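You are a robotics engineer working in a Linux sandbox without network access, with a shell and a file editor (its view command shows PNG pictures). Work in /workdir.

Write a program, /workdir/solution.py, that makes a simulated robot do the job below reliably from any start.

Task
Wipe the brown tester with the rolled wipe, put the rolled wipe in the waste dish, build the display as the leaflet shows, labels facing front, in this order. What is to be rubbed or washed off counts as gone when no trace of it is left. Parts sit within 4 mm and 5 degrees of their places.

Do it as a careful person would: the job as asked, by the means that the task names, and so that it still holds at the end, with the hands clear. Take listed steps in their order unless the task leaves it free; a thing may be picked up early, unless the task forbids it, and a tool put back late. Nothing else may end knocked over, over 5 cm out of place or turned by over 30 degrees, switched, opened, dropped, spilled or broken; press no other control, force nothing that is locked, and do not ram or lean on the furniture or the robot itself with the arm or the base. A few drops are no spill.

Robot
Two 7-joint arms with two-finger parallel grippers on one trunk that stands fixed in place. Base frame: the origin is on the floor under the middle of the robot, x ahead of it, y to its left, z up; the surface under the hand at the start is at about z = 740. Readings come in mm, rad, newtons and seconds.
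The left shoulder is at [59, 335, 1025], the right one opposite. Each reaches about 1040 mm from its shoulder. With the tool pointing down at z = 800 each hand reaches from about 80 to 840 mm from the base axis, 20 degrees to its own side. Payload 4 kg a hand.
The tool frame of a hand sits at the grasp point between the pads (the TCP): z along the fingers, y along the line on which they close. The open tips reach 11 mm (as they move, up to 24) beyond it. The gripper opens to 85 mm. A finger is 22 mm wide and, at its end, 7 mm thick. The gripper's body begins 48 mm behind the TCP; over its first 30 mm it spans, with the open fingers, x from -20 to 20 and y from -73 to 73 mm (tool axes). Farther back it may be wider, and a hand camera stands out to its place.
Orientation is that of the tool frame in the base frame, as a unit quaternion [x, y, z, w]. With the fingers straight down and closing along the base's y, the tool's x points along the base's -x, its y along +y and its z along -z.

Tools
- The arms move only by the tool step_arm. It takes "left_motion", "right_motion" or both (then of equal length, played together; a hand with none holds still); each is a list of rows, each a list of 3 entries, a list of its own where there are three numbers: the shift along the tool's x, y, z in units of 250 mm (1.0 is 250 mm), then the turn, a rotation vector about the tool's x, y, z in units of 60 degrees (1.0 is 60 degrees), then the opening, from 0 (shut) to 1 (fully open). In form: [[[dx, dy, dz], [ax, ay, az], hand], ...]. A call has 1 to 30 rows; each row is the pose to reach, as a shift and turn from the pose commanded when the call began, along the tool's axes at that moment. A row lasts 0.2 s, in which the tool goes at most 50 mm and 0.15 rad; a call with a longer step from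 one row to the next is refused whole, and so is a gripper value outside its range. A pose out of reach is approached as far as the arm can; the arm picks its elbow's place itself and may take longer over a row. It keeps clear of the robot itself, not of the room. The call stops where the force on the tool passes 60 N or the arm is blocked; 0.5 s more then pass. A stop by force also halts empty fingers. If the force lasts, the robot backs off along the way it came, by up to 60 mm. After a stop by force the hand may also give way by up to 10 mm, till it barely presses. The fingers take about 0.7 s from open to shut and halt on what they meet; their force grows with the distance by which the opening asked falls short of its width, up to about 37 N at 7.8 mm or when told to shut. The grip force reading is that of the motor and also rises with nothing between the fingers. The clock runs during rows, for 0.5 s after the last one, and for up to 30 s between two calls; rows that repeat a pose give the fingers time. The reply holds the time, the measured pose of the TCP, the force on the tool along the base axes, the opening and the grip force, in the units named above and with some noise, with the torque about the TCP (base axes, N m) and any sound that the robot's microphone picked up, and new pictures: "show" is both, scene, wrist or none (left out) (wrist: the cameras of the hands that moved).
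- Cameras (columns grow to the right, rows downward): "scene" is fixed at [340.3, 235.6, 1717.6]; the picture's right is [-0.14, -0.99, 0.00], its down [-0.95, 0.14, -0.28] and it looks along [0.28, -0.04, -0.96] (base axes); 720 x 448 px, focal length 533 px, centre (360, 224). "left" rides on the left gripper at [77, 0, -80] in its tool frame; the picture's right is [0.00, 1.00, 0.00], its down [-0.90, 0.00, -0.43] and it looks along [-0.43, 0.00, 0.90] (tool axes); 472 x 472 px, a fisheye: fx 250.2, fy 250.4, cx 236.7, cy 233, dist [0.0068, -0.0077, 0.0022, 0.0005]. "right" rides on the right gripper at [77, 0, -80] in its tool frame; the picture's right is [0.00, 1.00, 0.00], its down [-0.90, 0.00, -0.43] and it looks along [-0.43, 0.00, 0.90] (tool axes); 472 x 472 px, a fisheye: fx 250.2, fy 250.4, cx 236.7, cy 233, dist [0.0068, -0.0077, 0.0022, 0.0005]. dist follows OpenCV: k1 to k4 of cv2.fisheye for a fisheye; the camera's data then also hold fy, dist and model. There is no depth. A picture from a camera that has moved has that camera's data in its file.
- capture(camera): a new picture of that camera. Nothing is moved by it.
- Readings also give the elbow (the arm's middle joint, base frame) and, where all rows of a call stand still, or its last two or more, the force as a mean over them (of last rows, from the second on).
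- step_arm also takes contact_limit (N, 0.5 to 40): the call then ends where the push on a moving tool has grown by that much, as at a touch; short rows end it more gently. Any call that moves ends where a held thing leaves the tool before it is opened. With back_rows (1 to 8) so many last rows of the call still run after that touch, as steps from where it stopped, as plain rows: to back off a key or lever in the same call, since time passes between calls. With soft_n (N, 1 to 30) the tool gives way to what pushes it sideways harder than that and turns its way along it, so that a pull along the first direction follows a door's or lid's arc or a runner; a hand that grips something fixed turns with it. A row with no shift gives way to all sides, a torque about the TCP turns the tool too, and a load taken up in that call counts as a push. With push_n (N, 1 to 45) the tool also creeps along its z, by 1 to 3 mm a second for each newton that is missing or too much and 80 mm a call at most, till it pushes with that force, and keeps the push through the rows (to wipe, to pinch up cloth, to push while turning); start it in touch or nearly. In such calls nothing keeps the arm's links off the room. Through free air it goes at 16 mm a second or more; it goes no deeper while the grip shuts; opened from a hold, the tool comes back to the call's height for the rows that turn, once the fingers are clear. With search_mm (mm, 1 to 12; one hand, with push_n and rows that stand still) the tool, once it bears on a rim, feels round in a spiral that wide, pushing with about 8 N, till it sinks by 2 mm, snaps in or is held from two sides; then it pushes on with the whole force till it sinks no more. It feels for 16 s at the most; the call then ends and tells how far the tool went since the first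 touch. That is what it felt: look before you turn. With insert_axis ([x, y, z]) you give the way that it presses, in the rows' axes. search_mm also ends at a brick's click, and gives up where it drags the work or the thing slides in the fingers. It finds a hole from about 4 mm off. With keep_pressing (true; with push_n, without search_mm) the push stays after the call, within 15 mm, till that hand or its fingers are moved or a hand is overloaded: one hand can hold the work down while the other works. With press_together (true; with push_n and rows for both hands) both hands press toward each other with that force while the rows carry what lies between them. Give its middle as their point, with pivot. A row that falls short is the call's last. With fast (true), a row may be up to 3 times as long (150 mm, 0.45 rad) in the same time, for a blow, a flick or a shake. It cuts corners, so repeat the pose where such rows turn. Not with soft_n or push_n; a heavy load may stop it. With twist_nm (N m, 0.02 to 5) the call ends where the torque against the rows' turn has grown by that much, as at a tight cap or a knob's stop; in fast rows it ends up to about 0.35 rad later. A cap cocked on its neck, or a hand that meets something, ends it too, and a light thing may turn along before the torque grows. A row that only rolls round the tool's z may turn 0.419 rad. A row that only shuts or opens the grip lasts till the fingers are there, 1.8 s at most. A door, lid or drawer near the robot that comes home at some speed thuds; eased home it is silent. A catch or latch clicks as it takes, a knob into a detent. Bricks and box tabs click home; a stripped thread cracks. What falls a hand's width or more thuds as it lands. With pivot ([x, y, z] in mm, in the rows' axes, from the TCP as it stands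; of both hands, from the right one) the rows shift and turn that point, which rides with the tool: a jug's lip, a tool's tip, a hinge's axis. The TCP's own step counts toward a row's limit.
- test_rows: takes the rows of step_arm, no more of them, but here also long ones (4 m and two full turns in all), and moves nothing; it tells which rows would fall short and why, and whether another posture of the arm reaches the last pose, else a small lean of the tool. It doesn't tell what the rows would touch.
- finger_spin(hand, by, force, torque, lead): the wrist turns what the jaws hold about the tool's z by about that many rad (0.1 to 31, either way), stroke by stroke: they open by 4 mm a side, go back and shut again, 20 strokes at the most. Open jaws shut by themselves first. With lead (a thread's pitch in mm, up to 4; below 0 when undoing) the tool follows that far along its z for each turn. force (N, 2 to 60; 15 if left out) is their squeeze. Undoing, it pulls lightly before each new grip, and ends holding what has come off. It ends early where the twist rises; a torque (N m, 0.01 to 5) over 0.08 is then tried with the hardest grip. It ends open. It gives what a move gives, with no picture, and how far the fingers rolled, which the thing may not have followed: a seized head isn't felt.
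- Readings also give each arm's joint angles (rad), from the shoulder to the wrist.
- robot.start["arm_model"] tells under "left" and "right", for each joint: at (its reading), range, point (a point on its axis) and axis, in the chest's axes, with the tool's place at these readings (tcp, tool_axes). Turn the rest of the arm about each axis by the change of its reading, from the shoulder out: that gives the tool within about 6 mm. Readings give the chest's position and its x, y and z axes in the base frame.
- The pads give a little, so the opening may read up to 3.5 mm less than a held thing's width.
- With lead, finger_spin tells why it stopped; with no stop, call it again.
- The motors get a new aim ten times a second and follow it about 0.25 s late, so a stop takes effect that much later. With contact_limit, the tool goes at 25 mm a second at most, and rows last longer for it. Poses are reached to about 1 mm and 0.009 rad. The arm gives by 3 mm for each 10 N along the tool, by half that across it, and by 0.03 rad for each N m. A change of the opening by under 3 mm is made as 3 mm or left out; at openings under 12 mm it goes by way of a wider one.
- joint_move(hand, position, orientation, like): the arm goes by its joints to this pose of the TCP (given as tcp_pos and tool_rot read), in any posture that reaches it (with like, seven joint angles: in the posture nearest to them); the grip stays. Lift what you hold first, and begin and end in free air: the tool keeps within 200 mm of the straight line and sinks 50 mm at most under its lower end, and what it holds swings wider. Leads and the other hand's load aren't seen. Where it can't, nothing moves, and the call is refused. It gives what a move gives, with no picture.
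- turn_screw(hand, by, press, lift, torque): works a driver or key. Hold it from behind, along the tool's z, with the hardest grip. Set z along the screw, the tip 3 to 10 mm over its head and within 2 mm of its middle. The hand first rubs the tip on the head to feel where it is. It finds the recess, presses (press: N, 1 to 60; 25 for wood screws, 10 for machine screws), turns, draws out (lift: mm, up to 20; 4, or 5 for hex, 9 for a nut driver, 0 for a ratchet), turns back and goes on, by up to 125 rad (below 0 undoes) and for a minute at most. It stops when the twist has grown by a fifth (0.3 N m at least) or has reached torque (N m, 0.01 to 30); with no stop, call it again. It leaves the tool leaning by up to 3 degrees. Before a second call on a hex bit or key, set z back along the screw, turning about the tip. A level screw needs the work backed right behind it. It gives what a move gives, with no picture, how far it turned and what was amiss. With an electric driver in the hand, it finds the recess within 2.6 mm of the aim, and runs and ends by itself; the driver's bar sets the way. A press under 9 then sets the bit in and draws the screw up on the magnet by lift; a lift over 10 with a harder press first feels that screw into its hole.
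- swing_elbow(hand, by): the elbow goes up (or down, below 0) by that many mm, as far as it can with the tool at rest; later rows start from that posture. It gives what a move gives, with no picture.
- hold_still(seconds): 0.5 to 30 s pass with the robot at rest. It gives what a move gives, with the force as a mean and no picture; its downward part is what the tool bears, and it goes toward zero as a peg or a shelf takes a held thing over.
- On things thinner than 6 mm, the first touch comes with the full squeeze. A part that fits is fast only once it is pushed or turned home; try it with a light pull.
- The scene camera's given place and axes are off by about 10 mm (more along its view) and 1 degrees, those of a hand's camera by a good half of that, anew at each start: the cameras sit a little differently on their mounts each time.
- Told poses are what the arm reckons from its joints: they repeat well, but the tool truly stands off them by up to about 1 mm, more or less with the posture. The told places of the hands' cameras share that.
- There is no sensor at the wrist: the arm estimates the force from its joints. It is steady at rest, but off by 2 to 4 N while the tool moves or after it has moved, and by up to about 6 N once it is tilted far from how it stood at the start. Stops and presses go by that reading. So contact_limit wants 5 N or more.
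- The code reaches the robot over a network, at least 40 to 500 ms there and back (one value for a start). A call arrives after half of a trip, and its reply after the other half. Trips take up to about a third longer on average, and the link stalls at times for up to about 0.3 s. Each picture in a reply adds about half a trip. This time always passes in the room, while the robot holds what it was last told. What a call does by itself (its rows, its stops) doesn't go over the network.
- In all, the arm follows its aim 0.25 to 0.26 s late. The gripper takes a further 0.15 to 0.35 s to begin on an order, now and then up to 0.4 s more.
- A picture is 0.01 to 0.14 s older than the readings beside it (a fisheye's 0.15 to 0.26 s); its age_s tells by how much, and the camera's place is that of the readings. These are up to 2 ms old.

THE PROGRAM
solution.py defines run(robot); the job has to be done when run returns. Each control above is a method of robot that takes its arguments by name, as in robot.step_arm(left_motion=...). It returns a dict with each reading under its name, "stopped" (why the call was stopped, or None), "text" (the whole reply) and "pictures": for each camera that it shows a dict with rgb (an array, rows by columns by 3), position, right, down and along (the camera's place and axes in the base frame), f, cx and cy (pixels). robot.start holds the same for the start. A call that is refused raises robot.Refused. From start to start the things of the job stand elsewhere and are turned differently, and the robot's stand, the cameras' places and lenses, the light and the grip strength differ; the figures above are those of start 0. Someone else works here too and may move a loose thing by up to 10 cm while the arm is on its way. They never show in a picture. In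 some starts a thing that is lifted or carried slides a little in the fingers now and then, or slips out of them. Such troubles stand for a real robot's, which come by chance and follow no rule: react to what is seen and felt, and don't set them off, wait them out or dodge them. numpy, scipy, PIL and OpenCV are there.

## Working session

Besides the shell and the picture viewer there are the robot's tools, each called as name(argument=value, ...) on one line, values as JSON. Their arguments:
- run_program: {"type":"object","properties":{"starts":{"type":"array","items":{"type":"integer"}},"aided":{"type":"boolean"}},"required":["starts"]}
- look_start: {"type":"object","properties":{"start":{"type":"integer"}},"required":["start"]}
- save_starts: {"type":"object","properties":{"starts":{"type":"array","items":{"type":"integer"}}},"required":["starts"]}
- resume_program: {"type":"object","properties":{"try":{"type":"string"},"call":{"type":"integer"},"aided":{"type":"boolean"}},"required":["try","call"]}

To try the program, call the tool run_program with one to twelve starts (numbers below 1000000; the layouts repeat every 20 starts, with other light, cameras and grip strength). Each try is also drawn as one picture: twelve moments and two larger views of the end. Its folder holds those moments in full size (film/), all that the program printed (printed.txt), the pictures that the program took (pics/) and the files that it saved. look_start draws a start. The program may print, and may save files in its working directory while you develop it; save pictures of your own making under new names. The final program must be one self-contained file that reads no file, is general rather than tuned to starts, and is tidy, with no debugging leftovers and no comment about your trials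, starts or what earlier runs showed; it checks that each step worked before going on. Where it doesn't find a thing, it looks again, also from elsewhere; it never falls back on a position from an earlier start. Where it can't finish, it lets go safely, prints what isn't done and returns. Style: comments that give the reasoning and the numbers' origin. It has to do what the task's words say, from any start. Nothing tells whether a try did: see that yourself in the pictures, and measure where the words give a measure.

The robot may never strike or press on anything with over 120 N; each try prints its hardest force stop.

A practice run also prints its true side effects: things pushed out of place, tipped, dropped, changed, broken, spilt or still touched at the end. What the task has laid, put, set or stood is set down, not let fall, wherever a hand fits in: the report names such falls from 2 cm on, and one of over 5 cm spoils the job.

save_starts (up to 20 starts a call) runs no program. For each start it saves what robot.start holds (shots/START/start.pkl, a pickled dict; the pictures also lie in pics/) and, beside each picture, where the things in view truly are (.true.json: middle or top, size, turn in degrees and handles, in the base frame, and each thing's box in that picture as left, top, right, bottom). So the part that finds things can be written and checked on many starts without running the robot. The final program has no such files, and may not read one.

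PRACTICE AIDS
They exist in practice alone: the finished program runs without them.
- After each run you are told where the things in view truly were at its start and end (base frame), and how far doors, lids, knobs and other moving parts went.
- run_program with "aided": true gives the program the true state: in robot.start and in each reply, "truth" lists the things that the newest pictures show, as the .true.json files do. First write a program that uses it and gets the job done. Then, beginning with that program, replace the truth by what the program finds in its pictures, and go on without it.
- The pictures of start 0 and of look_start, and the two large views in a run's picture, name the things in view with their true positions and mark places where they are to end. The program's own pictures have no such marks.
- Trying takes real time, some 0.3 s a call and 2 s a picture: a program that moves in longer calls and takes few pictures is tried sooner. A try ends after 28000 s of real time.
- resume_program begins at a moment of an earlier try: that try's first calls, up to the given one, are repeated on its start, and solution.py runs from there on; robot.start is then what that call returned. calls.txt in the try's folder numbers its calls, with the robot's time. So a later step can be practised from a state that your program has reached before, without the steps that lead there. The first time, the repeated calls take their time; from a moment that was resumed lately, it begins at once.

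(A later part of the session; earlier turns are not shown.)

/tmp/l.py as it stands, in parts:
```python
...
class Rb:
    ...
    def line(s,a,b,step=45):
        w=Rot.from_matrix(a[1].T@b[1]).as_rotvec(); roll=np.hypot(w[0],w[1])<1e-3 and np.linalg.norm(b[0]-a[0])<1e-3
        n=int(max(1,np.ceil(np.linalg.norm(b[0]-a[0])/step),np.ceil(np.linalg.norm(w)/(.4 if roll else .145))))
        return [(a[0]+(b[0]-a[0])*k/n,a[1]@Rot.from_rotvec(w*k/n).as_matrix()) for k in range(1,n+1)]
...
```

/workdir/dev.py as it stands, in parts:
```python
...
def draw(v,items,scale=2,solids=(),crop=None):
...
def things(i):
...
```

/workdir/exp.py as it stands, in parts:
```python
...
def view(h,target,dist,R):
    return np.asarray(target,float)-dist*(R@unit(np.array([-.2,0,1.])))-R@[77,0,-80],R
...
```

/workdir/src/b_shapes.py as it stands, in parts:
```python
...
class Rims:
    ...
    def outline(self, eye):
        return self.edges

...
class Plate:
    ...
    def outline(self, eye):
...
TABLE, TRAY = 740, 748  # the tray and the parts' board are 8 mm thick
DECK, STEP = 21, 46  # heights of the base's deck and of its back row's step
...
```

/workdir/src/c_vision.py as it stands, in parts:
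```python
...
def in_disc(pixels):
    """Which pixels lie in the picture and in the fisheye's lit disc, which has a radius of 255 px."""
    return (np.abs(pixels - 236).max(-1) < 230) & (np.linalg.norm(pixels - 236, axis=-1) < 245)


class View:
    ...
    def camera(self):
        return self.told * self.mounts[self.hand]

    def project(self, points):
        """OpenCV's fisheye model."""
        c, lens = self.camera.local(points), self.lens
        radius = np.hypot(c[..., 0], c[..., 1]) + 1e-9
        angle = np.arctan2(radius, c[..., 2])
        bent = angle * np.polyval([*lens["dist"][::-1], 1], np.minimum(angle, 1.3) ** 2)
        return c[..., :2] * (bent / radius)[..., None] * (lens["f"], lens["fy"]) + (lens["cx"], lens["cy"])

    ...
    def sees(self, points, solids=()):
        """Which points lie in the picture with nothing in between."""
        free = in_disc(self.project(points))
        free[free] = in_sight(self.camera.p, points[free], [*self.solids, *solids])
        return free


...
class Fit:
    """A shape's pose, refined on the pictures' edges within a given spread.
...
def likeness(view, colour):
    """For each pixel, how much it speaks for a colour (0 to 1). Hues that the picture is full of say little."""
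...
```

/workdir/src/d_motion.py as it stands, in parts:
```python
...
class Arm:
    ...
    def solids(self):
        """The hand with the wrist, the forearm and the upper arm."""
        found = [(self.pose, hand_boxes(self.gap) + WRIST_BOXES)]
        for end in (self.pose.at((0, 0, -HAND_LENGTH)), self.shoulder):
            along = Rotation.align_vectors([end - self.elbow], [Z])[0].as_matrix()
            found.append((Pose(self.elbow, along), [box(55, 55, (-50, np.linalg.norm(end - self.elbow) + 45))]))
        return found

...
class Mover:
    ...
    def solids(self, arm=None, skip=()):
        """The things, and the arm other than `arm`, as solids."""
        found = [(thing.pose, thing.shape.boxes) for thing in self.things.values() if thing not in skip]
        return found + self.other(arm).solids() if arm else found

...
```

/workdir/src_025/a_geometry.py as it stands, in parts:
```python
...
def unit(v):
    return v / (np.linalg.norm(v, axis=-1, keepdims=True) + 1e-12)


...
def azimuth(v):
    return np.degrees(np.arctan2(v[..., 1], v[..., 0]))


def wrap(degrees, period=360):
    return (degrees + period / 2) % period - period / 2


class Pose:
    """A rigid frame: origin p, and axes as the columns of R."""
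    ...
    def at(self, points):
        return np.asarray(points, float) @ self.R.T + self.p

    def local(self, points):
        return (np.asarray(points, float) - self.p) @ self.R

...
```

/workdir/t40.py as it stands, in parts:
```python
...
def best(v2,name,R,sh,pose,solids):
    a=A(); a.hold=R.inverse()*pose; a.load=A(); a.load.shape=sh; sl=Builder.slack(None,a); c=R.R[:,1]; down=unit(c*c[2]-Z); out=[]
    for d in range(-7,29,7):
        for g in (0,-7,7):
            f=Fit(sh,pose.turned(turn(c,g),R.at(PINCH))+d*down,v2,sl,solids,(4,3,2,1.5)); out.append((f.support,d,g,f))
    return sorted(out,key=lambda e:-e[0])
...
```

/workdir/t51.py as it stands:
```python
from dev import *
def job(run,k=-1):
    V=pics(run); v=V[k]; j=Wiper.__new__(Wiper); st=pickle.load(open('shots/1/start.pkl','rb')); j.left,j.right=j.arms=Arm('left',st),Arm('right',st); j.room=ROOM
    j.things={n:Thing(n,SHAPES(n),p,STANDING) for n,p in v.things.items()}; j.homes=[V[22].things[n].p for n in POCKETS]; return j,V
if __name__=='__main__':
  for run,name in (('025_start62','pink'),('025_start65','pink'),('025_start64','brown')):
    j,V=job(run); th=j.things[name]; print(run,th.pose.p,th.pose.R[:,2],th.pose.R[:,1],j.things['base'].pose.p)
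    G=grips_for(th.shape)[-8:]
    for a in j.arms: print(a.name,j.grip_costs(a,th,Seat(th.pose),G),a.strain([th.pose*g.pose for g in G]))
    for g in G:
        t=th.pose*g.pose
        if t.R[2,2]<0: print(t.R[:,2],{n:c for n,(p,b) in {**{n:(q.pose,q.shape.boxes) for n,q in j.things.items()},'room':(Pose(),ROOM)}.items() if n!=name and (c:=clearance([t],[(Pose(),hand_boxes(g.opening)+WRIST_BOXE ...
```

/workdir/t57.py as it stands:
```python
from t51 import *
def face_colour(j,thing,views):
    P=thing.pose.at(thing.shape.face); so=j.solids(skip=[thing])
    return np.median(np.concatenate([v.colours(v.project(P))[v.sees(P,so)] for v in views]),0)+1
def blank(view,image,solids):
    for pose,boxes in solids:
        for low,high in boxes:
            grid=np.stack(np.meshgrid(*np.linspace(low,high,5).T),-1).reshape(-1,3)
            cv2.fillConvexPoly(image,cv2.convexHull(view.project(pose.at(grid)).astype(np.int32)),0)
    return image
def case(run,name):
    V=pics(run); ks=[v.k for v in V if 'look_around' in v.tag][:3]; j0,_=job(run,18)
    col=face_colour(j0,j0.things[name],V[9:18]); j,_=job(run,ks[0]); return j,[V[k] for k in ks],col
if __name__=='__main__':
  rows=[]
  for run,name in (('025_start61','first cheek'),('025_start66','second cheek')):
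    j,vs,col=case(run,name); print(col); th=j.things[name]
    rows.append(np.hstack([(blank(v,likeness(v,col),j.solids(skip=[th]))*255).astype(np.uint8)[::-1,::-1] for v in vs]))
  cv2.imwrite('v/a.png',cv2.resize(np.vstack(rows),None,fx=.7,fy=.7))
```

View /workdir/v/a.png

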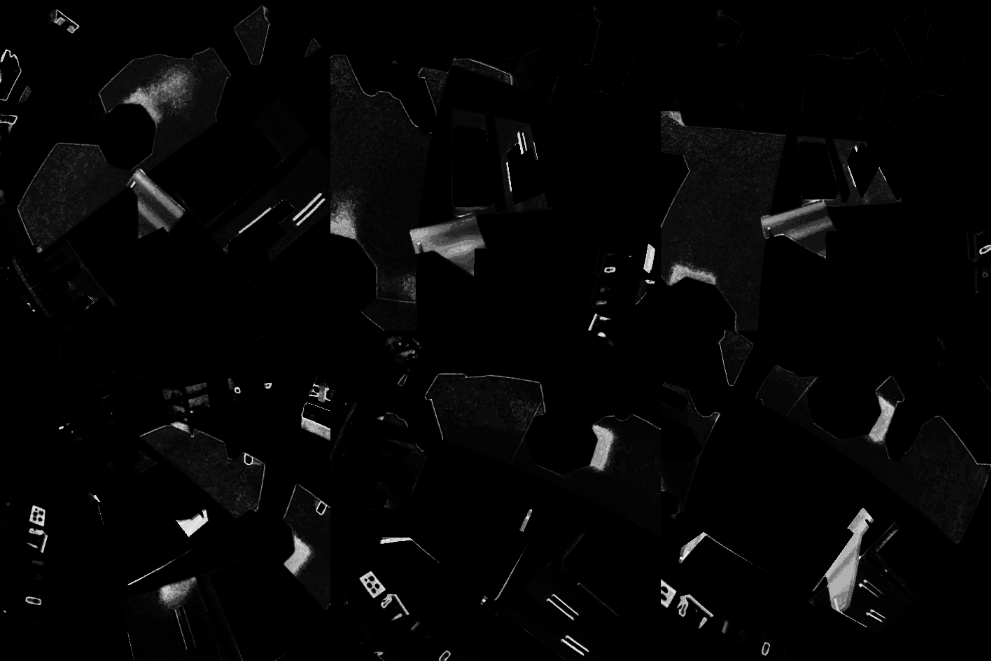

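```bash
cd /workdir; cat > t58.py <<'E'
from t57 import *
BINS=12
def edge_distances(view,solids_shapes):
    logs=np.log(view.image+20); gx,gy=(cv2.Sobel(logs,cv2.CV_32F,*d) for d in((1,0),(0,1)))
    k=(gx**2+gy**2).argmax(-1)[...,None]; gx,gy=(np.take_along_axis(g,k,-1)[...,0] for g in(gx,gy))
    edges=cv2.Canny(np.int16(gx*1000),np.int16(gy*1000),150,300,L2gradient=True)
    for sh,pose in solids_shapes:
        P,T,_=sh.outline(pose.local(view.camera.p)); ok=view.sees(pose.at(P),[(pose,sh.hiders)])
        for a,b in zip(view.project(pose.at(P-3*T)[ok]),view.project(pose.at(P+3*T)[ok])): cv2.line(edges,tuple(a.round().astype(int)),tuple(b.round().astype(int)),0,4)
    ang=np.degrees(np.arctan2(gx,-gy))
    return np.stack([cv2.distanceTransform(np.uint8((edges==0)|(np.abs(wrap(ang-k*180/BINS,180))>13)),cv2.DIST_L2,3) for k in range(BINS)]),edges
def fallen_plate(shape,colour,views,centre,reach,known,N=80000,WC=1.,seed=0):
    mid=shape.face.mean(0); pts=shape.edges[0,::len(shape.edges[0])//30]-mid; tan=shape.edges[1,::len(shape.edges[0])//30]; face=shape.face[::len(shape.face)//14]-mid
    D=[edge_distances(v,known)[0] for v in views]; so=[(p,s.boxes) for s,p in known]
    G=[blank(v,cv2.GaussianBlur(np.minimum(likeness(v,colour),.5)*2-.3,(0,0),2),so) for v in views]
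    rng=np.random.default_rng(seed); low,high=(centre[0]-reach,centre[1]-reach,TABLE),(centre[0]+reach,centre[1]+reach,TABLE+STEP)
    allp=np.vstack([pts,pts+4*tan,face]); n=len(pts)
    def rate(places,turns,blur):
        axes=turns.as_matrix().transpose(0,2,1); off=allp@axes; middles=places-off[...,2].min(1,keepdims=True)*Z; score=0
        for v,d,g in zip(views,D,G):
            px=v.project(middles[:,None]+off); c,r=np.clip(px.round().astype(int),0,471).transpose(2,0,1); step=px[:,n:2*n]-px[:,:n]; ok=in_disc(px)
            near=np.exp(-.5*(d/blur)**2); near-=near.mean(0)*.7+.1
            k=np.round(azimuth(step)*BINS/180).astype(int)%BINS
            score=score+(near[k,r[:,:n],c[:,:n]]*ok[:,:n]*np.minimum(np.linalg.norm(step,axis=-1)/3,1)).mean(1)
            facing=np.abs((axes[:,1]*unit(v.camera.p-middles)).sum(1))
            score=score+WC*(g[r[:,2*n:],c[:,2*n:]]*ok[:,2*n:]).mean(1)*np.sqrt(facing)
        return score/len(views),middles,axes
    places,turns=rng.uniform(low,high,(N,3)),Rotation.from_quat(rng.normal(size=(N,4)))
    s=np.concatenate([rate(places[i:i+20000],turns[i:i+20000],7)[0] for i in range(0,N,20000)])
    for rnd in range(14):
        size=.85**rnd; keep=int(2000*.72**rnd); best=np.argsort(-s)[:keep]; m=10 if keep>400 else 30; idx=best.repeat(m)
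        noise=rng.normal(size=(keep,m,6))*size*rng.uniform(0,1,(keep,m,1)); noise[:,0]=0; noise=noise.reshape(-1,6)
        places=np.clip(places[idx]+14*noise[:,:3],low,high); turns=turns[idx]*Rotation.from_rotvec(.25*noise[:,3:])
        s,middles,axes=rate(places,turns,2+5*size); w=s.reshape(keep,m).argmax(1)+np.arange(keep)*m
        places,turns,s,middles,axes=places[w],turns[w],s[w],middles[w],axes[w]
    o=np.argsort(-s); return [(Pose(middles[k],axes[k].T)*Pose(-mid),s[k]) for k in o]
def test(run,name,**k):
    j,vs,col=case(run,name); th=j.things[name]; known=[(t.shape,t.pose) for t in j.things.values() if t is not th]; t0=time.time()
    c=fallen_plate(th.shape,col,vs,th.pose.p,130,known,**k); t1=time.time()-t0
    F=[(Fit(th.shape,p,vs,(6,6,6,6,6,6),j.solids(skip=[th])),s) for p,s in c]; F.sort(key=lambda f:-f[0].support)
    print(run[-2:],'%.0fs'%t1,' '.join('%.2f/%.2f(%d %d %d)'%(f.support,s,*f.pose.p) for f,s in F[:4]),'| top %.2f'%c[0][1],'n>.9best',sum(f.support>.9*F[0][0].support for f,_ in F))
    return np.hstack([draw(v,[(th.shape,F[0][0].pose)],scale=1.5,crop=150) for v in vs])
if __name__=='__main__':
  rows=[]
  for run,name in (('025_start61','first cheek'),('025_start66','second cheek')):
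    for seed in (0,1): im=test(run,name,seed=seed)
    rows.append(im)
  cv2.imwrite('v/a.png',np.vstack(rows))
E
python3 t58.py
```

```text
61 7s 0.82/0.67(487 339 751) 0.82/0.70(487 339 751) 0.82/0.66(487 339 751) 0.82/0.66(487 339 751) | top 0.72 n>.9best 27
61 7s 0.82/0.62(487 339 751) 0.82/0.68(487 339 751) 0.82/0.66(487 339 751) 0.82/0.68(487 339 751) | top 0.72 n>.9best 23
66 7s 0.70/0.46(565 130 759) 0.70/0.52(565 130 759) 0.70/0.50(565 130 759) 0.70/0.48(565 130 759) | top 0.53 n>.9best 16
66 7s 0.70/0.52(565 130 759) 0.70/0.52(565 130 759) 0.70/0.51(565 130 759) 0.70/0.48(565 130 759) | top 0.52 n>.9best 14
```

View /workdir/v/a.png

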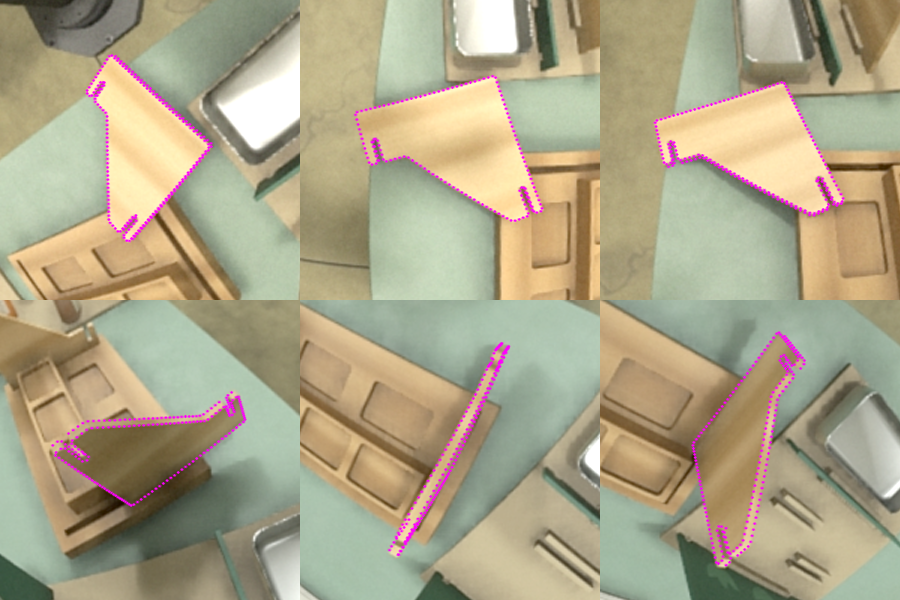

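```bash
cd /workdir; ls; wc -l src/*; cat mk.sh; cat ed.py
```

```text
__pycache__
ba.py
crop.py
dev.py
dry.py
dryw.py
ed.py
exp.py
exp_wipe.py
fake.py
geo.py
kin.py
lg.sh
lib0.py
lib1.py
mk.sh
mos.py
pics
runs
sh.sh
shots
solution.py
src
src_020
src_023
src_025
start0
t1.py
t10.py
t11.py
t12.py
t13.py
t14.py
t15.py
t16.py
t17.py
t18.py
t19.py
t2.py
t20.py
t21.py
t22.py
t23.py
t24.py
t25.py
t26.py
t27.py
t28.py
t29.py
t3.py
t30.py
t31.py
t32.py
t33.py
t34.py
t35.py
t36.py
t37.py
t38.py
t39.py
t4.py
t40.py
t41.py
t42.py
t43.py
t44.py
t45.py
t46.py
t47.py
t48.py
t49.py
t5.py
t50.py
t51.py
t52.py
t53.py
t54.py
t55.py
t56.py
t57.py
t58.py
t6.py
t7.py
t8.py
t9.py
tr.py
v
   138 src/a_geometry.py
   185 src/b_shapes.py
   249 src/c_vision.py
   370 src/d_motion.py
   278 src/e_finder.py
   408 src/f_job.py
   247 src/g_wipe.py
    18 src/h_run.py
    15 src/y_drop.txt
    10 src/y_fake.txt
     3 src/y_noasm.txt
     2 src/y_nowipe.txt
    79 src/z_debug.py
  2002 total
#!/bin/bash
# mk.sh [final] : joins src into solution.py
cd /workdir; if [ "$1" = final ]; then cat src/[a-h]_*.py > solution.py; else cat src/[a-h]_*.py src/z_debug.py $@ > solution.py; fi; python3 -m py_compile solution.py && wc -l solution.py
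def sub(f,a,b):
    f='/workdir/src/'+f; s=open(f).read(); assert s.count(a)==1,(f,a,s.count(a)); open(f,'w').write(s.replace(a,b))
def cut(f,a,b,new):
    f='/workdir/src/'+f; s=open(f).read(); i=s.index(a); j=s.index(b,i) if b else len(s); open(f,'w').write(s[:i]+new+s[j:])
```

```bash
cd /workdir; cat src/a_geometry.py src/b_shapes.py src/c_vision.py
```

```text
import contextlib
import itertools

import cv2
import numpy as np
from scipy import ndimage
from scipy.optimize import least_squares
from scipy.spatial.transform import Rotation

# ---------------------------------------------------------------------------
# Geometry. Lengths are in mm, angles in degrees unless named otherwise.
# ---------------------------------------------------------------------------

X, Y, Z = np.eye(3)
FLAT = X + Y  # multiplying by this drops a vector's height


def unit(v):
    return v / (np.linalg.norm(v, axis=-1, keepdims=True) + 1e-12)


def turn(axis, degrees):
    return spin(np.radians(degrees) * np.asarray(axis, float))


def spin(rotation_vector):
    return Rotation.from_rotvec(rotation_vector).as_matrix()


def rotation_vector(matrix):
    return Rotation.from_matrix(matrix).as_rotvec()


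def azimuth(v):
    return np.degrees(np.arctan2(v[..., 1], v[..., 0]))


def wrap(degrees, period=360):
    return (degrees + period / 2) % period - period / 2


class Pose:
    """A rigid frame: origin p, and axes as the columns of R."""

    def __init__(self, p=(0, 0, 0), R=np.eye(3)):
        self.p, self.R = np.array(p, float), R

    def __mul__(self, other):
        return Pose(self.at(other.p), self.R @ other.R)

    def __add__(self, shift):
        return Pose(self.p + shift, self.R)

    def inverse(self):
        return Pose(-self.p @ self.R, self.R.T)

    def at(self, points):
        return np.asarray(points, float) @ self.R.T + self.p

    def local(self, points):
        return (np.asarray(points, float) - self.p) @ self.R

    def nudged(self, d):
        """Shifted by d[:3] and turned by d[3:] (rad), both in its own axes."""
        return self * Pose(d[:3], spin(d[3:]))

    def offset(self, other):
        """The nudge that leads from this pose to the other."""
        return np.r_[self.local(other.p), rotation_vector(self.R.T @ other.R)]

    def turned(self, R, about=None):
        about = self.p if about is None else about
        return Pose(about + R @ (self.p - about), R @ self.R)

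    def toward(self, other, share):
        return self.nudged(self.offset(other) * share)

    @property
    def yaw(self):
        return azimuth(self.R[:, 0])

    @property
    def tilt(self):
        return np.degrees(np.arccos(np.clip(self.R[2, 2], -1, 1)))


def standing(x, y, z, yaw):
    return Pose((x, y, z), turn(Z, yaw))


def box(x, y, z):
    """A box from three ranges; a single number r stands for -r to r."""
    return np.array([(-r, r) if np.isscalar(r) else r for r in (x, y, z)], float).T


def level_grid(x, y, z):
    """Points a mm apart, from -x to x and from -y to y, at height z."""
    return np.stack(np.broadcast_arrays(np.arange(-x, x + 1)[:, None], np.arange(-y, y + 1), z), -1)


def in_sight(eye, points, solids):
    """Which points no solid hides from the eye. A solid is a pose with its boxes."""
    free = np.ones(len(points), bool)
    for pose, boxes in solids:
        origin = pose.local(eye)
        ray = pose.local(points) - origin + 1e-9
        for low, high in boxes:
            a, b = (low - origin) / ray, (high - origin) / ray
            enter, leave = np.minimum(a, b).max(-1), np.maximum(a, b).min(-1)
            free &= (enter > leave) | (enter < 0) | (enter > 1)
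    return free


def blocks(solids):
    """The solids' boxes as arrays of middles, of axes (as rows) and of half sizes."""
    found = [(pose.at((low + high) / 2), pose.R.T, (high - low) / 2) for pose, boxes in solids for low, high in boxes]
    return map(np.array, zip(*found))


def clearance(poses, body, solids, enough=40):
    """For each pose, how near the body (solids that ride on the pose) comes to the other solids.

    Two boxes are at least as far apart as their shadows on any line. The lines
    tried are those of the separating axis theorem, so no thin plate is missed.
    """
    (middles, axes, halves), (centres, other_axes, other_halves) = blocks(body), blocks(solids)
    turns = np.array([pose.R.T for pose in poses])
    middles, axes = np.array([pose.p for pose in poses])[:, None] + middles @ turns, axes @ turns[:, None]
    arms, other_arms = axes * halves[..., None], other_axes * other_halves[..., None]
    extent = np.abs(arms).sum(-2)[:, :, None] + np.abs(other_arms).sum(-2)
    n, a, b = (np.abs(middles[:, :, None] - centres) < extent + enough).all(-1).nonzero()
    u, v = axes[n, a], other_axes[b]
    lines = np.concatenate([u, v, unit(np.cross(u[:, :, None], v[:, None])).reshape(-1, 9, 3)], 1)
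    vectors = np.concatenate([(middles[n, a] - centres[b])[:, None], arms[n, a], other_arms[b]], 1)
    shadows = np.abs(lines @ vectors.transpose(0, 2, 1))
    gaps = np.full(len(poses), float(enough))
    np.minimum.at(gaps, n, (shadows[..., 0] - shadows[..., 1:].sum(-1)).max(1))
    return gaps


# ---------------------------------------------------------------------------
# The shapes of the things, measured in calibrated pictures. Each has its
# origin under its middle, z up, its width along x and its front toward -y.
# ---------------------------------------------------------------------------

def along_loop(corners, spacing):
    """Points, tangents and outward normals along an anticlockwise polygon."""
    parts = []
    for a, b in zip(corners, np.roll(corners, -1, 0)):
        count = int(np.linalg.norm(b - a) / spacing + 0.4)
        tangent = unit(b - a)
        parts += [(a + (b - a) * (k + 0.5) / count, tangent, tangent[::-1] * (1, -1)) for k in range(count)]
    return np.array(parts).transpose(1, 0, 2)


def rim(x, y, z, width, depth, corner=0, hole=False, spacing=5):
    """The straight sides of a level rectangle, less its rounded corners."""
    half = np.array([width, depth]) / 2
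    points, tangents, outward = along_loop(half * [(-1, -1), (1, -1), (1, 1), (-1, 1)], spacing)
    straight = np.abs(points * tangents).sum(1) < np.abs(tangents) @ half - corner
    flat = np.stack([points + (x, y), tangents, -outward if hole else outward])[:, straight]
    edges = np.pad(flat, ((0, 0), (0, 0), (0, 1)))
    edges[0, :, 2] = z
    return edges


class Rims:
    """A thing that is known by the rims of its level faces."""

    def __init__(self, rims, boxes, shade, hiders=()):
        self.edges, self.boxes, self.shade, self.hiders = np.concatenate(rims, 1), boxes, shade, hiders

    def outline(self, eye):
        return self.edges

    def level_edges(self):
        return self.edges[0, ::2], self.edges[2, ::2]


class Plate:
    """A flat part, from its outline (x, z) and its thickness.

    A dark part (one with a `shade`) shows best by its silhouette. Bare wood has the
    colour of what lies behind it, and shows by the creases between its faces too.
    """

    def __init__(self, corners, thickness, boxes, shade):
        self.thickness, self.boxes, self.shade, self.hiders = thickness, boxes, shade, ()
        self.edges = np.insert(along_loop(np.array(corners, float), 4), 1, 0, axis=2)
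        # Points all over its face, at least 7 mm from the edge.
        grid = np.mgrid[-120:121:12, :1, 8:125:8].reshape(3, -1).T.astype(float)
        self.face = grid[[cv2.pointPolygonTest(np.float32(corners), (x, z), True) > 7 for x, _, z in grid]]

    def outline(self, eye):
        points, tangents, outward = self.edges
        parts = []
        for face in (Y, -Y):
            edge = points + face * self.thickness / 2
            wide, narrow = (eye - edge) @ face > 0, ((eye - edge) * outward).sum(1) > 0
            shows = wide | narrow if self.shade is None else wide != narrow
            parts.append(np.stack([edge, tangents, outward + face])[:, shows])
        return np.concatenate(parts, 1)

    def level_edges(self):
        top = self.edges[0, self.edges[2, :, 2] > 0.99]
        top = top[(top[:, 2, None] == top[:, 2]).sum(1) > 2][::2]  # not the floors of notches
        sides = np.repeat([Y, -Y], len(top), 0)
        return np.tile(top, (2, 1)) + sides * self.thickness / 2, sides


class Oval:
    """A bottle: rows of height, half width and half depth of its oval sections."""

    def __init__(self, rows, squareness, boxes, shade=None):
        self.rows, self.power, self.boxes, self.shade, self.hiders = np.array(rows, float), squareness, boxes, shade, ()
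        self.height = self.rows[-1, 0]
        levels = np.unique(np.r_[self.rows[:, 0], np.arange(2, self.height, 3)])
        self.skin = self.surface(levels[:, None], np.arange(0, 360, 7.5))
        around = np.roll(self.skin, -1, 1) - np.roll(self.skin, 1, 1)
        self.normals = unit(np.cross(around, np.gradient(self.skin, axis=0)))
        self.normals[0], self.normals[-1] = -Z, Z

    def halves(self, z):
        return [np.interp(z, self.rows[:, 0], self.rows[:, k]) for k in (1, 2)]

    def width(self, z, yaw):
        """At height z, between two fingers that close along y turned by yaw."""
        return 2 * (self.surface(z, np.arange(0, 360, 5)) @ turn(Z, yaw)[:, 1]).max()

    def surface(self, z, degrees):
        (a, b), c, s = self.halves(z), np.cos(np.radians(degrees)), np.sin(np.radians(degrees))
        radius = (np.abs(c) ** self.power + np.abs(s) ** self.power) ** (-1 / self.power)
        return np.stack(np.broadcast_arrays(a * radius * c, b * radius * s, z), -1)

    def outline(self, eye):
        """The outline runs where the skin turns away from the eye."""
        facing = (unit(eye - self.skin) * self.normals).sum(-1)
        grid = np.concatenate([self.skin, self.normals, facing[..., None]], -1)
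        pairs = np.concatenate([np.stack([grid, np.roll(grid, 1, 1)]).reshape(2, -1, 7),
                                np.stack([grid[:-1], grid[1:]]).reshape(2, -1, 7)], 1)
        a, b = pairs[:, pairs[0, :, 6] * pairs[1, :, 6] < 0]
        crossing = a + (b - a) * (a[:, 6] / (a[:, 6] - b[:, 6]))[:, None]
        points, normals = crossing[:, :3], crossing[:, 3:6]
        ahead = points[:, None] + unit(eye - points)[:, None] * np.arange(4, 130, 5)[:, None]
        width, depth = self.halves(ahead[..., 2])
        inside = np.abs(ahead[..., 0] / width) ** self.power + np.abs(ahead[..., 1] / depth) ** self.power < 0.9
        clear = ~(inside & (ahead[..., 2] > 0) & (ahead[..., 2] < self.height)).any(1)
        return np.stack([points, unit(np.cross(normals, eye - points)), normals])[:, clear]

    def level_edges(self):
        ring = self.surface(self.height - 4, np.arange(0, 360, 10))
        return ring, np.cross(np.roll(ring, -1, 0) - np.roll(ring, 1, 0), Z)


def finger_length(opening):
    """How far the tips reach beyond the TCP; the fingers swing forward as they shut."""
    return 24 - 13 * (opening / 85) ** 2.5


def hand_boxes(opening):
    """The hand's bulk in tool axes."""
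    g, tip = opening / 2, finger_length(opening)
    finger = [((g, g + 9), 11, (tip - 12, tip)), ((g, g + 15), 11, (tip - 38, tip - 12)),
              ((g, g + 18), 14, (tip - 45, tip - 33)), ((min(g, 8 + g / 2), g + 32), 20, (-48, tip - 42))]
    return ([box(x, sorted((s * y[0], s * y[1])), z) for y, x, z in finger for s in (1, -1)]
            + [box(20, 64 + g / 4, (-100, -48)), box(40, 42, (-150, -98))])


# Behind the palm: the wrist, the hand camera, the plug opposite to it, and the arm's own camera.
WRIST_BOXES = [box(46, 46, (-350, -150)), box((40, 101), 20, (-130, -79)), box((-58, -28), 20, (-123, -83)),
               box((40, 86), 45, (-182, -132))]

TABLE, TRAY = 740, 748  # the tray and the parts' board are 8 mm thick
DECK, STEP = 21, 46  # heights of the base's deck and of its back row's step
SLOT_X = 108
POCKETS = {"pink": (-64, 24), "teal": (0, 24), "orange": (64, 24), "brown": (-45, -24), "grey": (45, -24)}
RED, GREEN, BLUE = np.eye(3)

# The base's lit wood is redder than the table and than its own shaded hollows.
BASE = Rims([rim(0, 0, DECK, 248, 144, 5), rim(0, 24, STEP, 196.2, 46, 5)]
            + [rim(s * SLOT_X, 0, DECK, 7.1, 126, 1, True, 4) for s in (1, -1)]
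            + [rim(x, y, *((STEP, 55.6, 38.5) if y > 0 else (DECK, 64.2, 40.3)), 6, True) for x, y in POCKETS.values()],
            [box(124, 72, (0, DECK)), box(98, (1, 47), (0, STEP))], RED,
            hiders=[box(97.5, (1.5, 46.5), (0, STEP - 0.5))])

TALL = Oval([(0, 22, 14.2), (4, 24.1, 15.8), (20, 24.9, 16.3), (75, 25, 16), (88, 23.5, 15.8), (100, 20.3, 13.6),
             (110, 16.9, 11.7), (118, 15.4, 9.8), (134, 14.4, 9.6), (141, 14.1, 9.8), (144, 12.5, 8.5)], 2.75,
            [box(25, 16.5, (0, 100)), box(20, 13.5, (100, 116)), box(15, 11, (116, 144))])
SHORT = Oval([(0, 26.6, 15.6), (4, 28.5, 16.6), (20, 28.8, 16.9), (35, 27.7, 16.4), (50, 26.4, 15.3), (63, 25, 15.1),
              (75, 26.2, 15.5), (85, 27, 16.3), (100, 27.4, 15.4), (108, 25.9, 15.1), (113, 21.4, 13), (116, 11.6, 6.7)],
             2.65, [box(29, 17, (0, 116))])
CHEEK = Plate([(-62, 0), (62, 0), (62, 125), (54.5, 125), (54.5, 99), (49.5, 99), (49.5, 125), (35, 125),
               (-30, 45), (-49.5, 45), (-49.5, 25), (-54.5, 25), (-54.5, 45), (-62, 45)], 6,
              [box((-62, -30), 3, (0, 45)), box((-30, 2), 3, (0, 85)), box((2, 62), 3, (0, 125))], None)
HEADER = Plate([(-122, 0), (122, 0), (122, 115), (-122, 115)], 4, [box(122, 2, (0, 115))], -RED)
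RAIL = Plate([(-122, 0), (122, 0), (122, 32), (-122, 32)], 4, [box(122, 2, (0, 32))], -RED)
DISH = Rims([rim(0, 0, 26.5, 159, 68.5, 12)], [box(80, 35, (0, 28))], None)
WIPE = Rims([rim(0, 0, 10, 105, 25, 0, spacing=3)], [box(53, 14, (-35, 20))], BLUE)  # lifted, its ends hang down


class Seat:
    """Where a thing is to stand.

    `rims` are the heights over that place at which it can catch on the way in,
    and `hover` is where it is held while its place in the fingers is measured.
    """

    def __init__(self, pose, rims=(0,), hover=(0, 0, 30)):
        self.pose, self.rims, self.hover = pose, rims, np.array(hover)

    def on(self, frame):
        return Seat(frame * self.pose, self.rims, frame.R @ self.hover)


# The leaflet's steps, in the base's axes. Header and rail first enter the cheeks' notches, and then
# their own notches take the cheeks. Parts hover clear of what is built before them: the cheeks over
# the step, the back row before its neighbours, the front row over the rail.
SEATS = {"first cheek": Seat(standing(SLOT_X, 0, 9.3, 90), (12,), (0, 0, 40)),
         "second cheek": Seat(standing(-SLOT_X, 0, 9.3, 90), (12,), (0, 0, 40)),
         "header": Seat(standing(0, 52, 98.5, 0), (27, 10), (0, 0, 46)),
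         "rail": Seat(standing(0, -52, 26, 0), (21, 8), (0, 0, 40)),
         **{name: Seat(standing(x, y, STEP - 7, 0), (7,), (0, -45, 24)) for name, (x, y) in POCKETS.items() if y > 0},
         **{name: Seat(standing(x, y, DECK - 7, 0), (7,), (0, 0, 48)) for name, (x, y) in POCKETS.items() if y < 0}}


# ---------------------------------------------------------------------------
# Vision: known shapes are fitted to the edges in the hand cameras' pictures.
# ---------------------------------------------------------------------------

def in_disc(pixels):
    """Which pixels lie in the picture and in the fisheye's lit disc, which has a radius of 255 px."""
    return (np.abs(pixels - 236).max(-1) < 230) & (np.linalg.norm(pixels - 236, axis=-1) < 245)


class View:
    """One picture of a hand camera. `mounts` holds each camera's correction."""

    def __init__(self, hand, picture, solids, mounts):
        self.hand, self.lens, self.solids, self.mounts = hand, picture, solids, mounts
        self.image = cv2.GaussianBlur(picture["rgb"].astype(np.float32), (0, 0), 0.7)
        axes = np.array([picture[k] for k in ("right", "down", "along")], float).T
        self.told = Pose(picture["position"], Rotation.from_matrix(axes).as_matrix())

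    @property
    def camera(self):
        return self.told * self.mounts[self.hand]

    def project(self, points):
        """OpenCV's fisheye model."""
        c, lens = self.camera.local(points), self.lens
        radius = np.hypot(c[..., 0], c[..., 1]) + 1e-9
        angle = np.arctan2(radius, c[..., 2])
        bent = angle * np.polyval([*lens["dist"][::-1], 1], np.minimum(angle, 1.3) ** 2)
        return c[..., :2] * (bent / radius)[..., None] * (lens["f"], lens["fy"]) + (lens["cx"], lens["cy"])

    def colours(self, pixels):
        flat = pixels.reshape(len(pixels), -1, 2).astype(np.float32)
        seen = cv2.remap(self.image, flat, None, cv2.INTER_LINEAR, borderMode=cv2.BORDER_REPLICATE)
        return seen.reshape(*pixels.shape[:-1], 3)

    def sees(self, points, solids=()):
        """Which points lie in the picture with nothing in between."""
        free = in_disc(self.project(points))
        free[free] = in_sight(self.camera.p, points[free], [*self.solids, *solids])
        return free


def contrast(before, after, shade):
    """Edge strength: the change of colour, relative to the brightness there.

    Where the shape's colour tells which way the change must go (`shade`, from
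    outside to inside), edges that go the other way don't count.
    """
    step = before - after
    size = np.linalg.norm(step, axis=-1) / 1.7 if shade is None else np.maximum(step @ shade, 0)
    return size, size / ((before + after).mean(-1) / 2 + 20)


def edge_offsets(view, pixels, normals, shade, window):
    """Distance in px to the likeliest edge along each normal, and its credit (0 to 1)."""
    steps = np.arange(-2 * window - 2, 2 * window + 2.1, 0.5)
    along = normals[:, ::-1] * (1, -1)
    grid = (pixels[:, None, None] + steps[:, None, None] * normals[:, None, None]
            + np.array([-1.5, 0, 1.5])[:, None] * along[:, None, None])
    line = view.colours(grid).mean(2)
    size, strength = contrast(line[:, :-2], line[:, 2:], shade)
    left, middle, right = size[:, :-2], size[:, 1:-1], size[:, 2:]
    place = steps[2:-2] + 0.25 * (right - left) / np.maximum(2 * middle - left - right, 1e-3)
    # Grain gives strengths of about 0.015, faint real edges about 0.05.
    credit = strength[:, 1:-1] ** 2 / (strength[:, 1:-1] ** 2 + 0.05 ** 2)
    credit *= (middle >= left) & (middle > right)
    best = (credit * np.exp(-0.5 * np.minimum(place / window, 9) ** 2)).argmax(1)
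    rows = np.arange(len(best))
    return place[rows, best], credit[rows, best]


def measure(shape, pose, view, solids, window):
    """For each visible outline point: its edge's offset, credit and slope by the pose."""
    points, tangents, outward = shape.outline(pose.local(view.camera.p))
    seen = view.sees(pose.at(points), [*solids, (pose, shape.hiders)])
    if isinstance(shape, Plate) and abs(pose.p[2] - TRAY) < 1.4:
        seen &= points[:, 2] > 1  # its holder on the parts' board hides the lower edge
    if not seen.any():
        return np.zeros(0), np.zeros(0), np.zeros((0, 6))
    points, tangents, outward = points[seen], tangents[seen], outward[seen]
    pixels = view.project(pose.at(points))
    slopes = (view.project(pose.at(points[:, None] + 0.1 * np.eye(3))) - pixels[:, None]) / 0.1
    normals = unit(np.einsum("ni,nij->nj", tangents, slopes))[:, ::-1] * (1, -1)
    pull = np.einsum("nij,nj->ni", slopes, normals)
    sign = np.where((pull * outward).sum(1) < 0, -1, 1)[:, None]
    offsets, credit = edge_offsets(view, pixels, normals * sign, shape.shade, window)
    return offsets, credit, np.hstack([pull, np.cross(points, pull)]) * sign


class Fit:
    """A shape's pose, refined on the pictures' edges within a given spread.

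    `spread` is how far the point `pivot` may shift from the guess (mm), and the shape turn
    (degrees), all in the shape's own axes. `support` is the share of the visible outline
    that lies on an edge, `count` the number of its points.
    """

    def __init__(self, shape, guess, views, spread, solids=(), windows=(4, 3, 2, 1.5, 1, 1), pivot=(0, 0, 0)):
        effect = np.eye(6)
        effect[:3, 3:] = np.cross(np.eye(3), pivot).T
        prior = effect.T @ np.diag(np.r_[spread[:3], np.radians(spread[3:])] ** -2.0) @ effect
        self.pose = guess
        for window in windows:
            found = [measure(shape, self.pose, view, solids, window) for view in views]
            offsets, credit, slopes = (np.concatenate(part) for part in zip(*found))
            step = np.zeros(6)
            for _ in range(4):
                misses = offsets - slopes @ step
                weights = credit / (1 + (2 * misses / window) ** 2) / window ** 2
                self.information = slopes.T @ (slopes * weights[:, None])
                step = np.linalg.solve(self.information + prior,
                                       slopes.T @ (weights * offsets) - prior @ guess.offset(self.pose))
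            self.pose = self.pose.nudged(step)
        self.count = len(offsets)
        self.support = (credit * np.exp(-0.5 * misses ** 2)).sum() / max(self.count, 1)


def search(shape, views, centre, reach, yaws, keep, solids=(), cell=2.0):
    """The `keep` best upright poses within `reach` (x, y) of centre, with their scores.

    The pictures are laid onto the planes of the shape's level edges. There an
    edge looks the same from everywhere, so the evidence of all pictures can be
    added up and the shape's edges slid over it.
    """
    points, outward = shape.level_edges()
    rim = int(np.linalg.norm(points[:, :2], axis=1).max() / cell) + 2
    nx, ny = (int(r / cell) for r in reach)
    xs, ys = (c + cell * np.arange(-n - rim, n + rim + 1) for c, n in zip(centre, (nx, ny)))
    bins = 24
    evidence = {}
    for height in np.unique(points[:, 2]):
        plane = np.stack(np.broadcast_arrays(xs[:, None], ys, centre[2] + height), -1)
        total, looks = np.zeros((bins, len(xs), len(ys)), np.float32), 1.0
        for view in views:
            seen = view.sees(plane[::4, ::4], solids).repeat(4, 0).repeat(4, 1)[:len(xs), :len(ys)]
            if seen.any():
                laid = cv2.GaussianBlur(view.colours(view.project(plane)), (0, 0), 0.6)
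                gx, gy = (np.gradient(laid, axis=k) / (laid.mean(-1, keepdims=True) + 20) for k in (0, 1))
                mix = np.eye(3) / 1.7 if shape.shade is None else -np.array([shape.shade]).T
                gx, gy = (gx @ mix).astype(np.float32), (gy @ mix).astype(np.float32)
                energy = (gx ** 2 + gy ** 2).sum(-1) + 1e-9
                credit = seen * energy / (energy + 0.05 ** 2)
                for k, a in enumerate(np.arange(bins) * 2 * np.pi / bins):
                    part = gx * np.float32(np.cos(a)) + gy * np.float32(np.sin(a))
                    part = part if shape.shade is None else np.maximum(part, 0)
                    total[k] += credit * (((part ** 2).sum(-1) / energy) ** 4 - 0.15)
                looks = looks + seen
        evidence[height] = total / np.float32(looks)
    scores = np.zeros((len(yaws), 2 * nx + 1, 2 * ny + 1), np.float32)
    for score, yaw in zip(scores, yaws):
        cells = np.round(points @ turn(Z, yaw).T / cell).astype(int) + rim
        facing = np.round((azimuth(outward) + yaw) * bins / 360).astype(int) % bins
        for (i, j, _), k, height in zip(cells, facing, points[:, 2]):
            score += evidence[height][k, i:i + 2 * nx + 1, j:j + 2 * ny + 1]
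    best = scores.max(0) / len(points)
    peaks = np.argwhere(best == ndimage.maximum_filter(best, int(20 / cell) | 1))
    peaks = sorted(map(tuple, peaks), key=lambda ij: -best[ij])[:keep]
    return [(standing(xs[i + rim], ys[j + rim], centre[2], yaws[scores[:, i, j].argmax()]), best[i, j])
            for i, j in peaks]


def calibrate(views, guess):
    """How one camera sits on its hand, and where that arm sees the base.

    Each picture of the base tells where the camera was relative to it. With
    the hand turned several ways, only one mount makes all of them agree.
    """
    sightings = []
    for view in views:
        start = search(BASE, [view], guess.p, (26, 26), guess.yaw + np.arange(-4, 5), 1)[0][0]
        fit = Fit(BASE, start, [view], (10, 10, 10, 2, 2, 2))
        if fit.count > 350 and fit.support > 0.6:
            # The arm's own reckoning is off by some tenths of a mm with each posture.
            noise = np.linalg.inv(fit.information) + np.diag([0.2, 0.2, 0.2, 0.0005, 0.0005, 0.0005]) ** 2
            sightings.append((view.told, view.camera.inverse() * fit.pose, np.linalg.inv(np.linalg.cholesky(noise))))

    def unpack(d):
        return Pose().nudged(d[:6]), guess.nudged(np.r_[d[6:8], 0, 0, 0, d[8]])

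    def misses(d):
        mount, base = unpack(d)
        errors = [weight @ base.offset(told * mount * seen) for told, seen, weight in sightings]
        return np.concatenate([*errors, d[:6] / [8, 8, 8, 0.02, 0.02, 0.02], d[6:] / 100])

    solved = least_squares(misses, np.zeros(9), loss="soft_l1", f_scale=2, x_scale="jac")
    return *unpack(solved.x), len(sightings)


def skin_colour(shape, pose, view, heights, angles, solids):
    """The mean colour of a patch of a bottle, and how well the picture shows it (0 to 1)."""
    z, a = np.array(heights, float)[:, None], np.array(angles, float)
    points = shape.surface(z, a)
    normals = unit(np.cross(shape.surface(z, a + 1) - points, points - shape.surface(z - 1, a)))
    eye = pose.local(view.camera.p) - points
    facing = (unit(eye) * normals).sum(-1) * view.sees(pose.at(points), solids)
    sharpness = np.clip(facing * 250 / np.linalg.norm(eye, axis=-1), 0, 1) * (facing > 0.2)
    weights = sharpness[..., None] + 1e-9
    return (view.colours(view.project(pose.at(points))) * weights).sum((0, 1)) / weights.sum(), sharpness.mean()


def likeness(view, colour):
    """For each pixel, how much it speaks for a colour (0 to 1). Hues that the picture is full of say little."""
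    def bins(colours):
        red, green, blue = np.moveaxis(np.log(colours + 4), -1, 0)
        axes = (32 + (red - green) / 0.03, 32 + (blue - green) / 0.03, green / 0.15)
        return tuple(np.clip(axis, 0, 63).astype(int) for axis in axes)

    def density(colours, blur):
        counts = np.zeros((64, 64, 40))
        np.add.at(counts, bins(colours), 1)
        return ndimage.gaussian_filter(counts / counts.sum(), blur)

    hue_blur = 1 + 3 * np.ptp(np.log(colour))  # the stronger a hue, the more it changes with the light
    own = density(colour, (hue_blur, hue_blur, 3))
    return (own / (own + density(view.image, 1) + 1e-4))[bins(view.image)]


def tumbled(shape, colours, label_top, views, centre, reach):
    """The pose of a bottle that lies or leans within `reach` of centre, as a list of one or none.

    Random poses that rest on the table, or on something low, are rated by how much of the
    body's colour and of the cap's (which a paper label has too) they cover in the pictures.
    The best are varied, less and less.
    """
    z, angles = np.linspace(4, shape.height - 4, 10)[:, None], np.arange(0, 360, 30)
    on_label = (z > 10) & (z < label_top) & (np.abs(angles % 180 - 90) < 44)
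    parts = (on_label | (z > shape.height - 23)).ravel().astype(int)
    points = shape.surface(z, angles).reshape(-1, 3) - shape.height / 2 * Z
    normals = unit(points * (1, 2.5, 0))
    gains = [np.stack([likeness(view, colour) - 0.25 for colour in colours]) for view in views]
    chance = np.random.default_rng(0)
    low, high = (centre[0] - reach, centre[1] - reach, TABLE), (centre[0] + reach, centre[1] + reach, TABLE + DECK)
    places, turns = chance.uniform(low, high, (12000, 3)), Rotation.from_quat(chance.normal(size=(12000, 4)))
    for size in 0.8 ** np.arange(14):
        axes = turns.as_matrix().transpose(0, 2, 1)
        middles, covered = places - (points @ axes)[..., 2].min(1, keepdims=True) * Z, 0
        for view, gain in zip(views, gains):
            pixels = view.project(middles[:, None] + points @ axes)
            columns, rows = np.clip(pixels.round().astype(int), 0, 471).transpose(2, 0, 1)
            facing = np.einsum("nki,ni->nk", normals @ axes, unit(view.camera.p - middles))
            covered += (np.maximum(facing, 0) * in_disc(pixels) * gain[parts, rows, columns]) @ np.eye(2)[parts]
        scores = np.sqrt(np.maximum(covered, 0)).sum(1) + 0.01 * covered.sum(1)
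        best = np.argsort(-scores)[:150].repeat(10)
        places = np.clip(places[best] + chance.normal(0, 12 * size, (1500, 3)), low, high)
        turns = turns[best] * Rotation.from_rotvec(chance.normal(0, size, (1500, 3)) * (0.5, 0.5, 1))
    # In three pictures a fallen tester scores 9 or more, and the best of other places about 6.
    return [Pose(middles[best[0]], axes[best[0]].T) * Pose(-shape.height / 2 * Z)] if scores.max() > 7 else []
```

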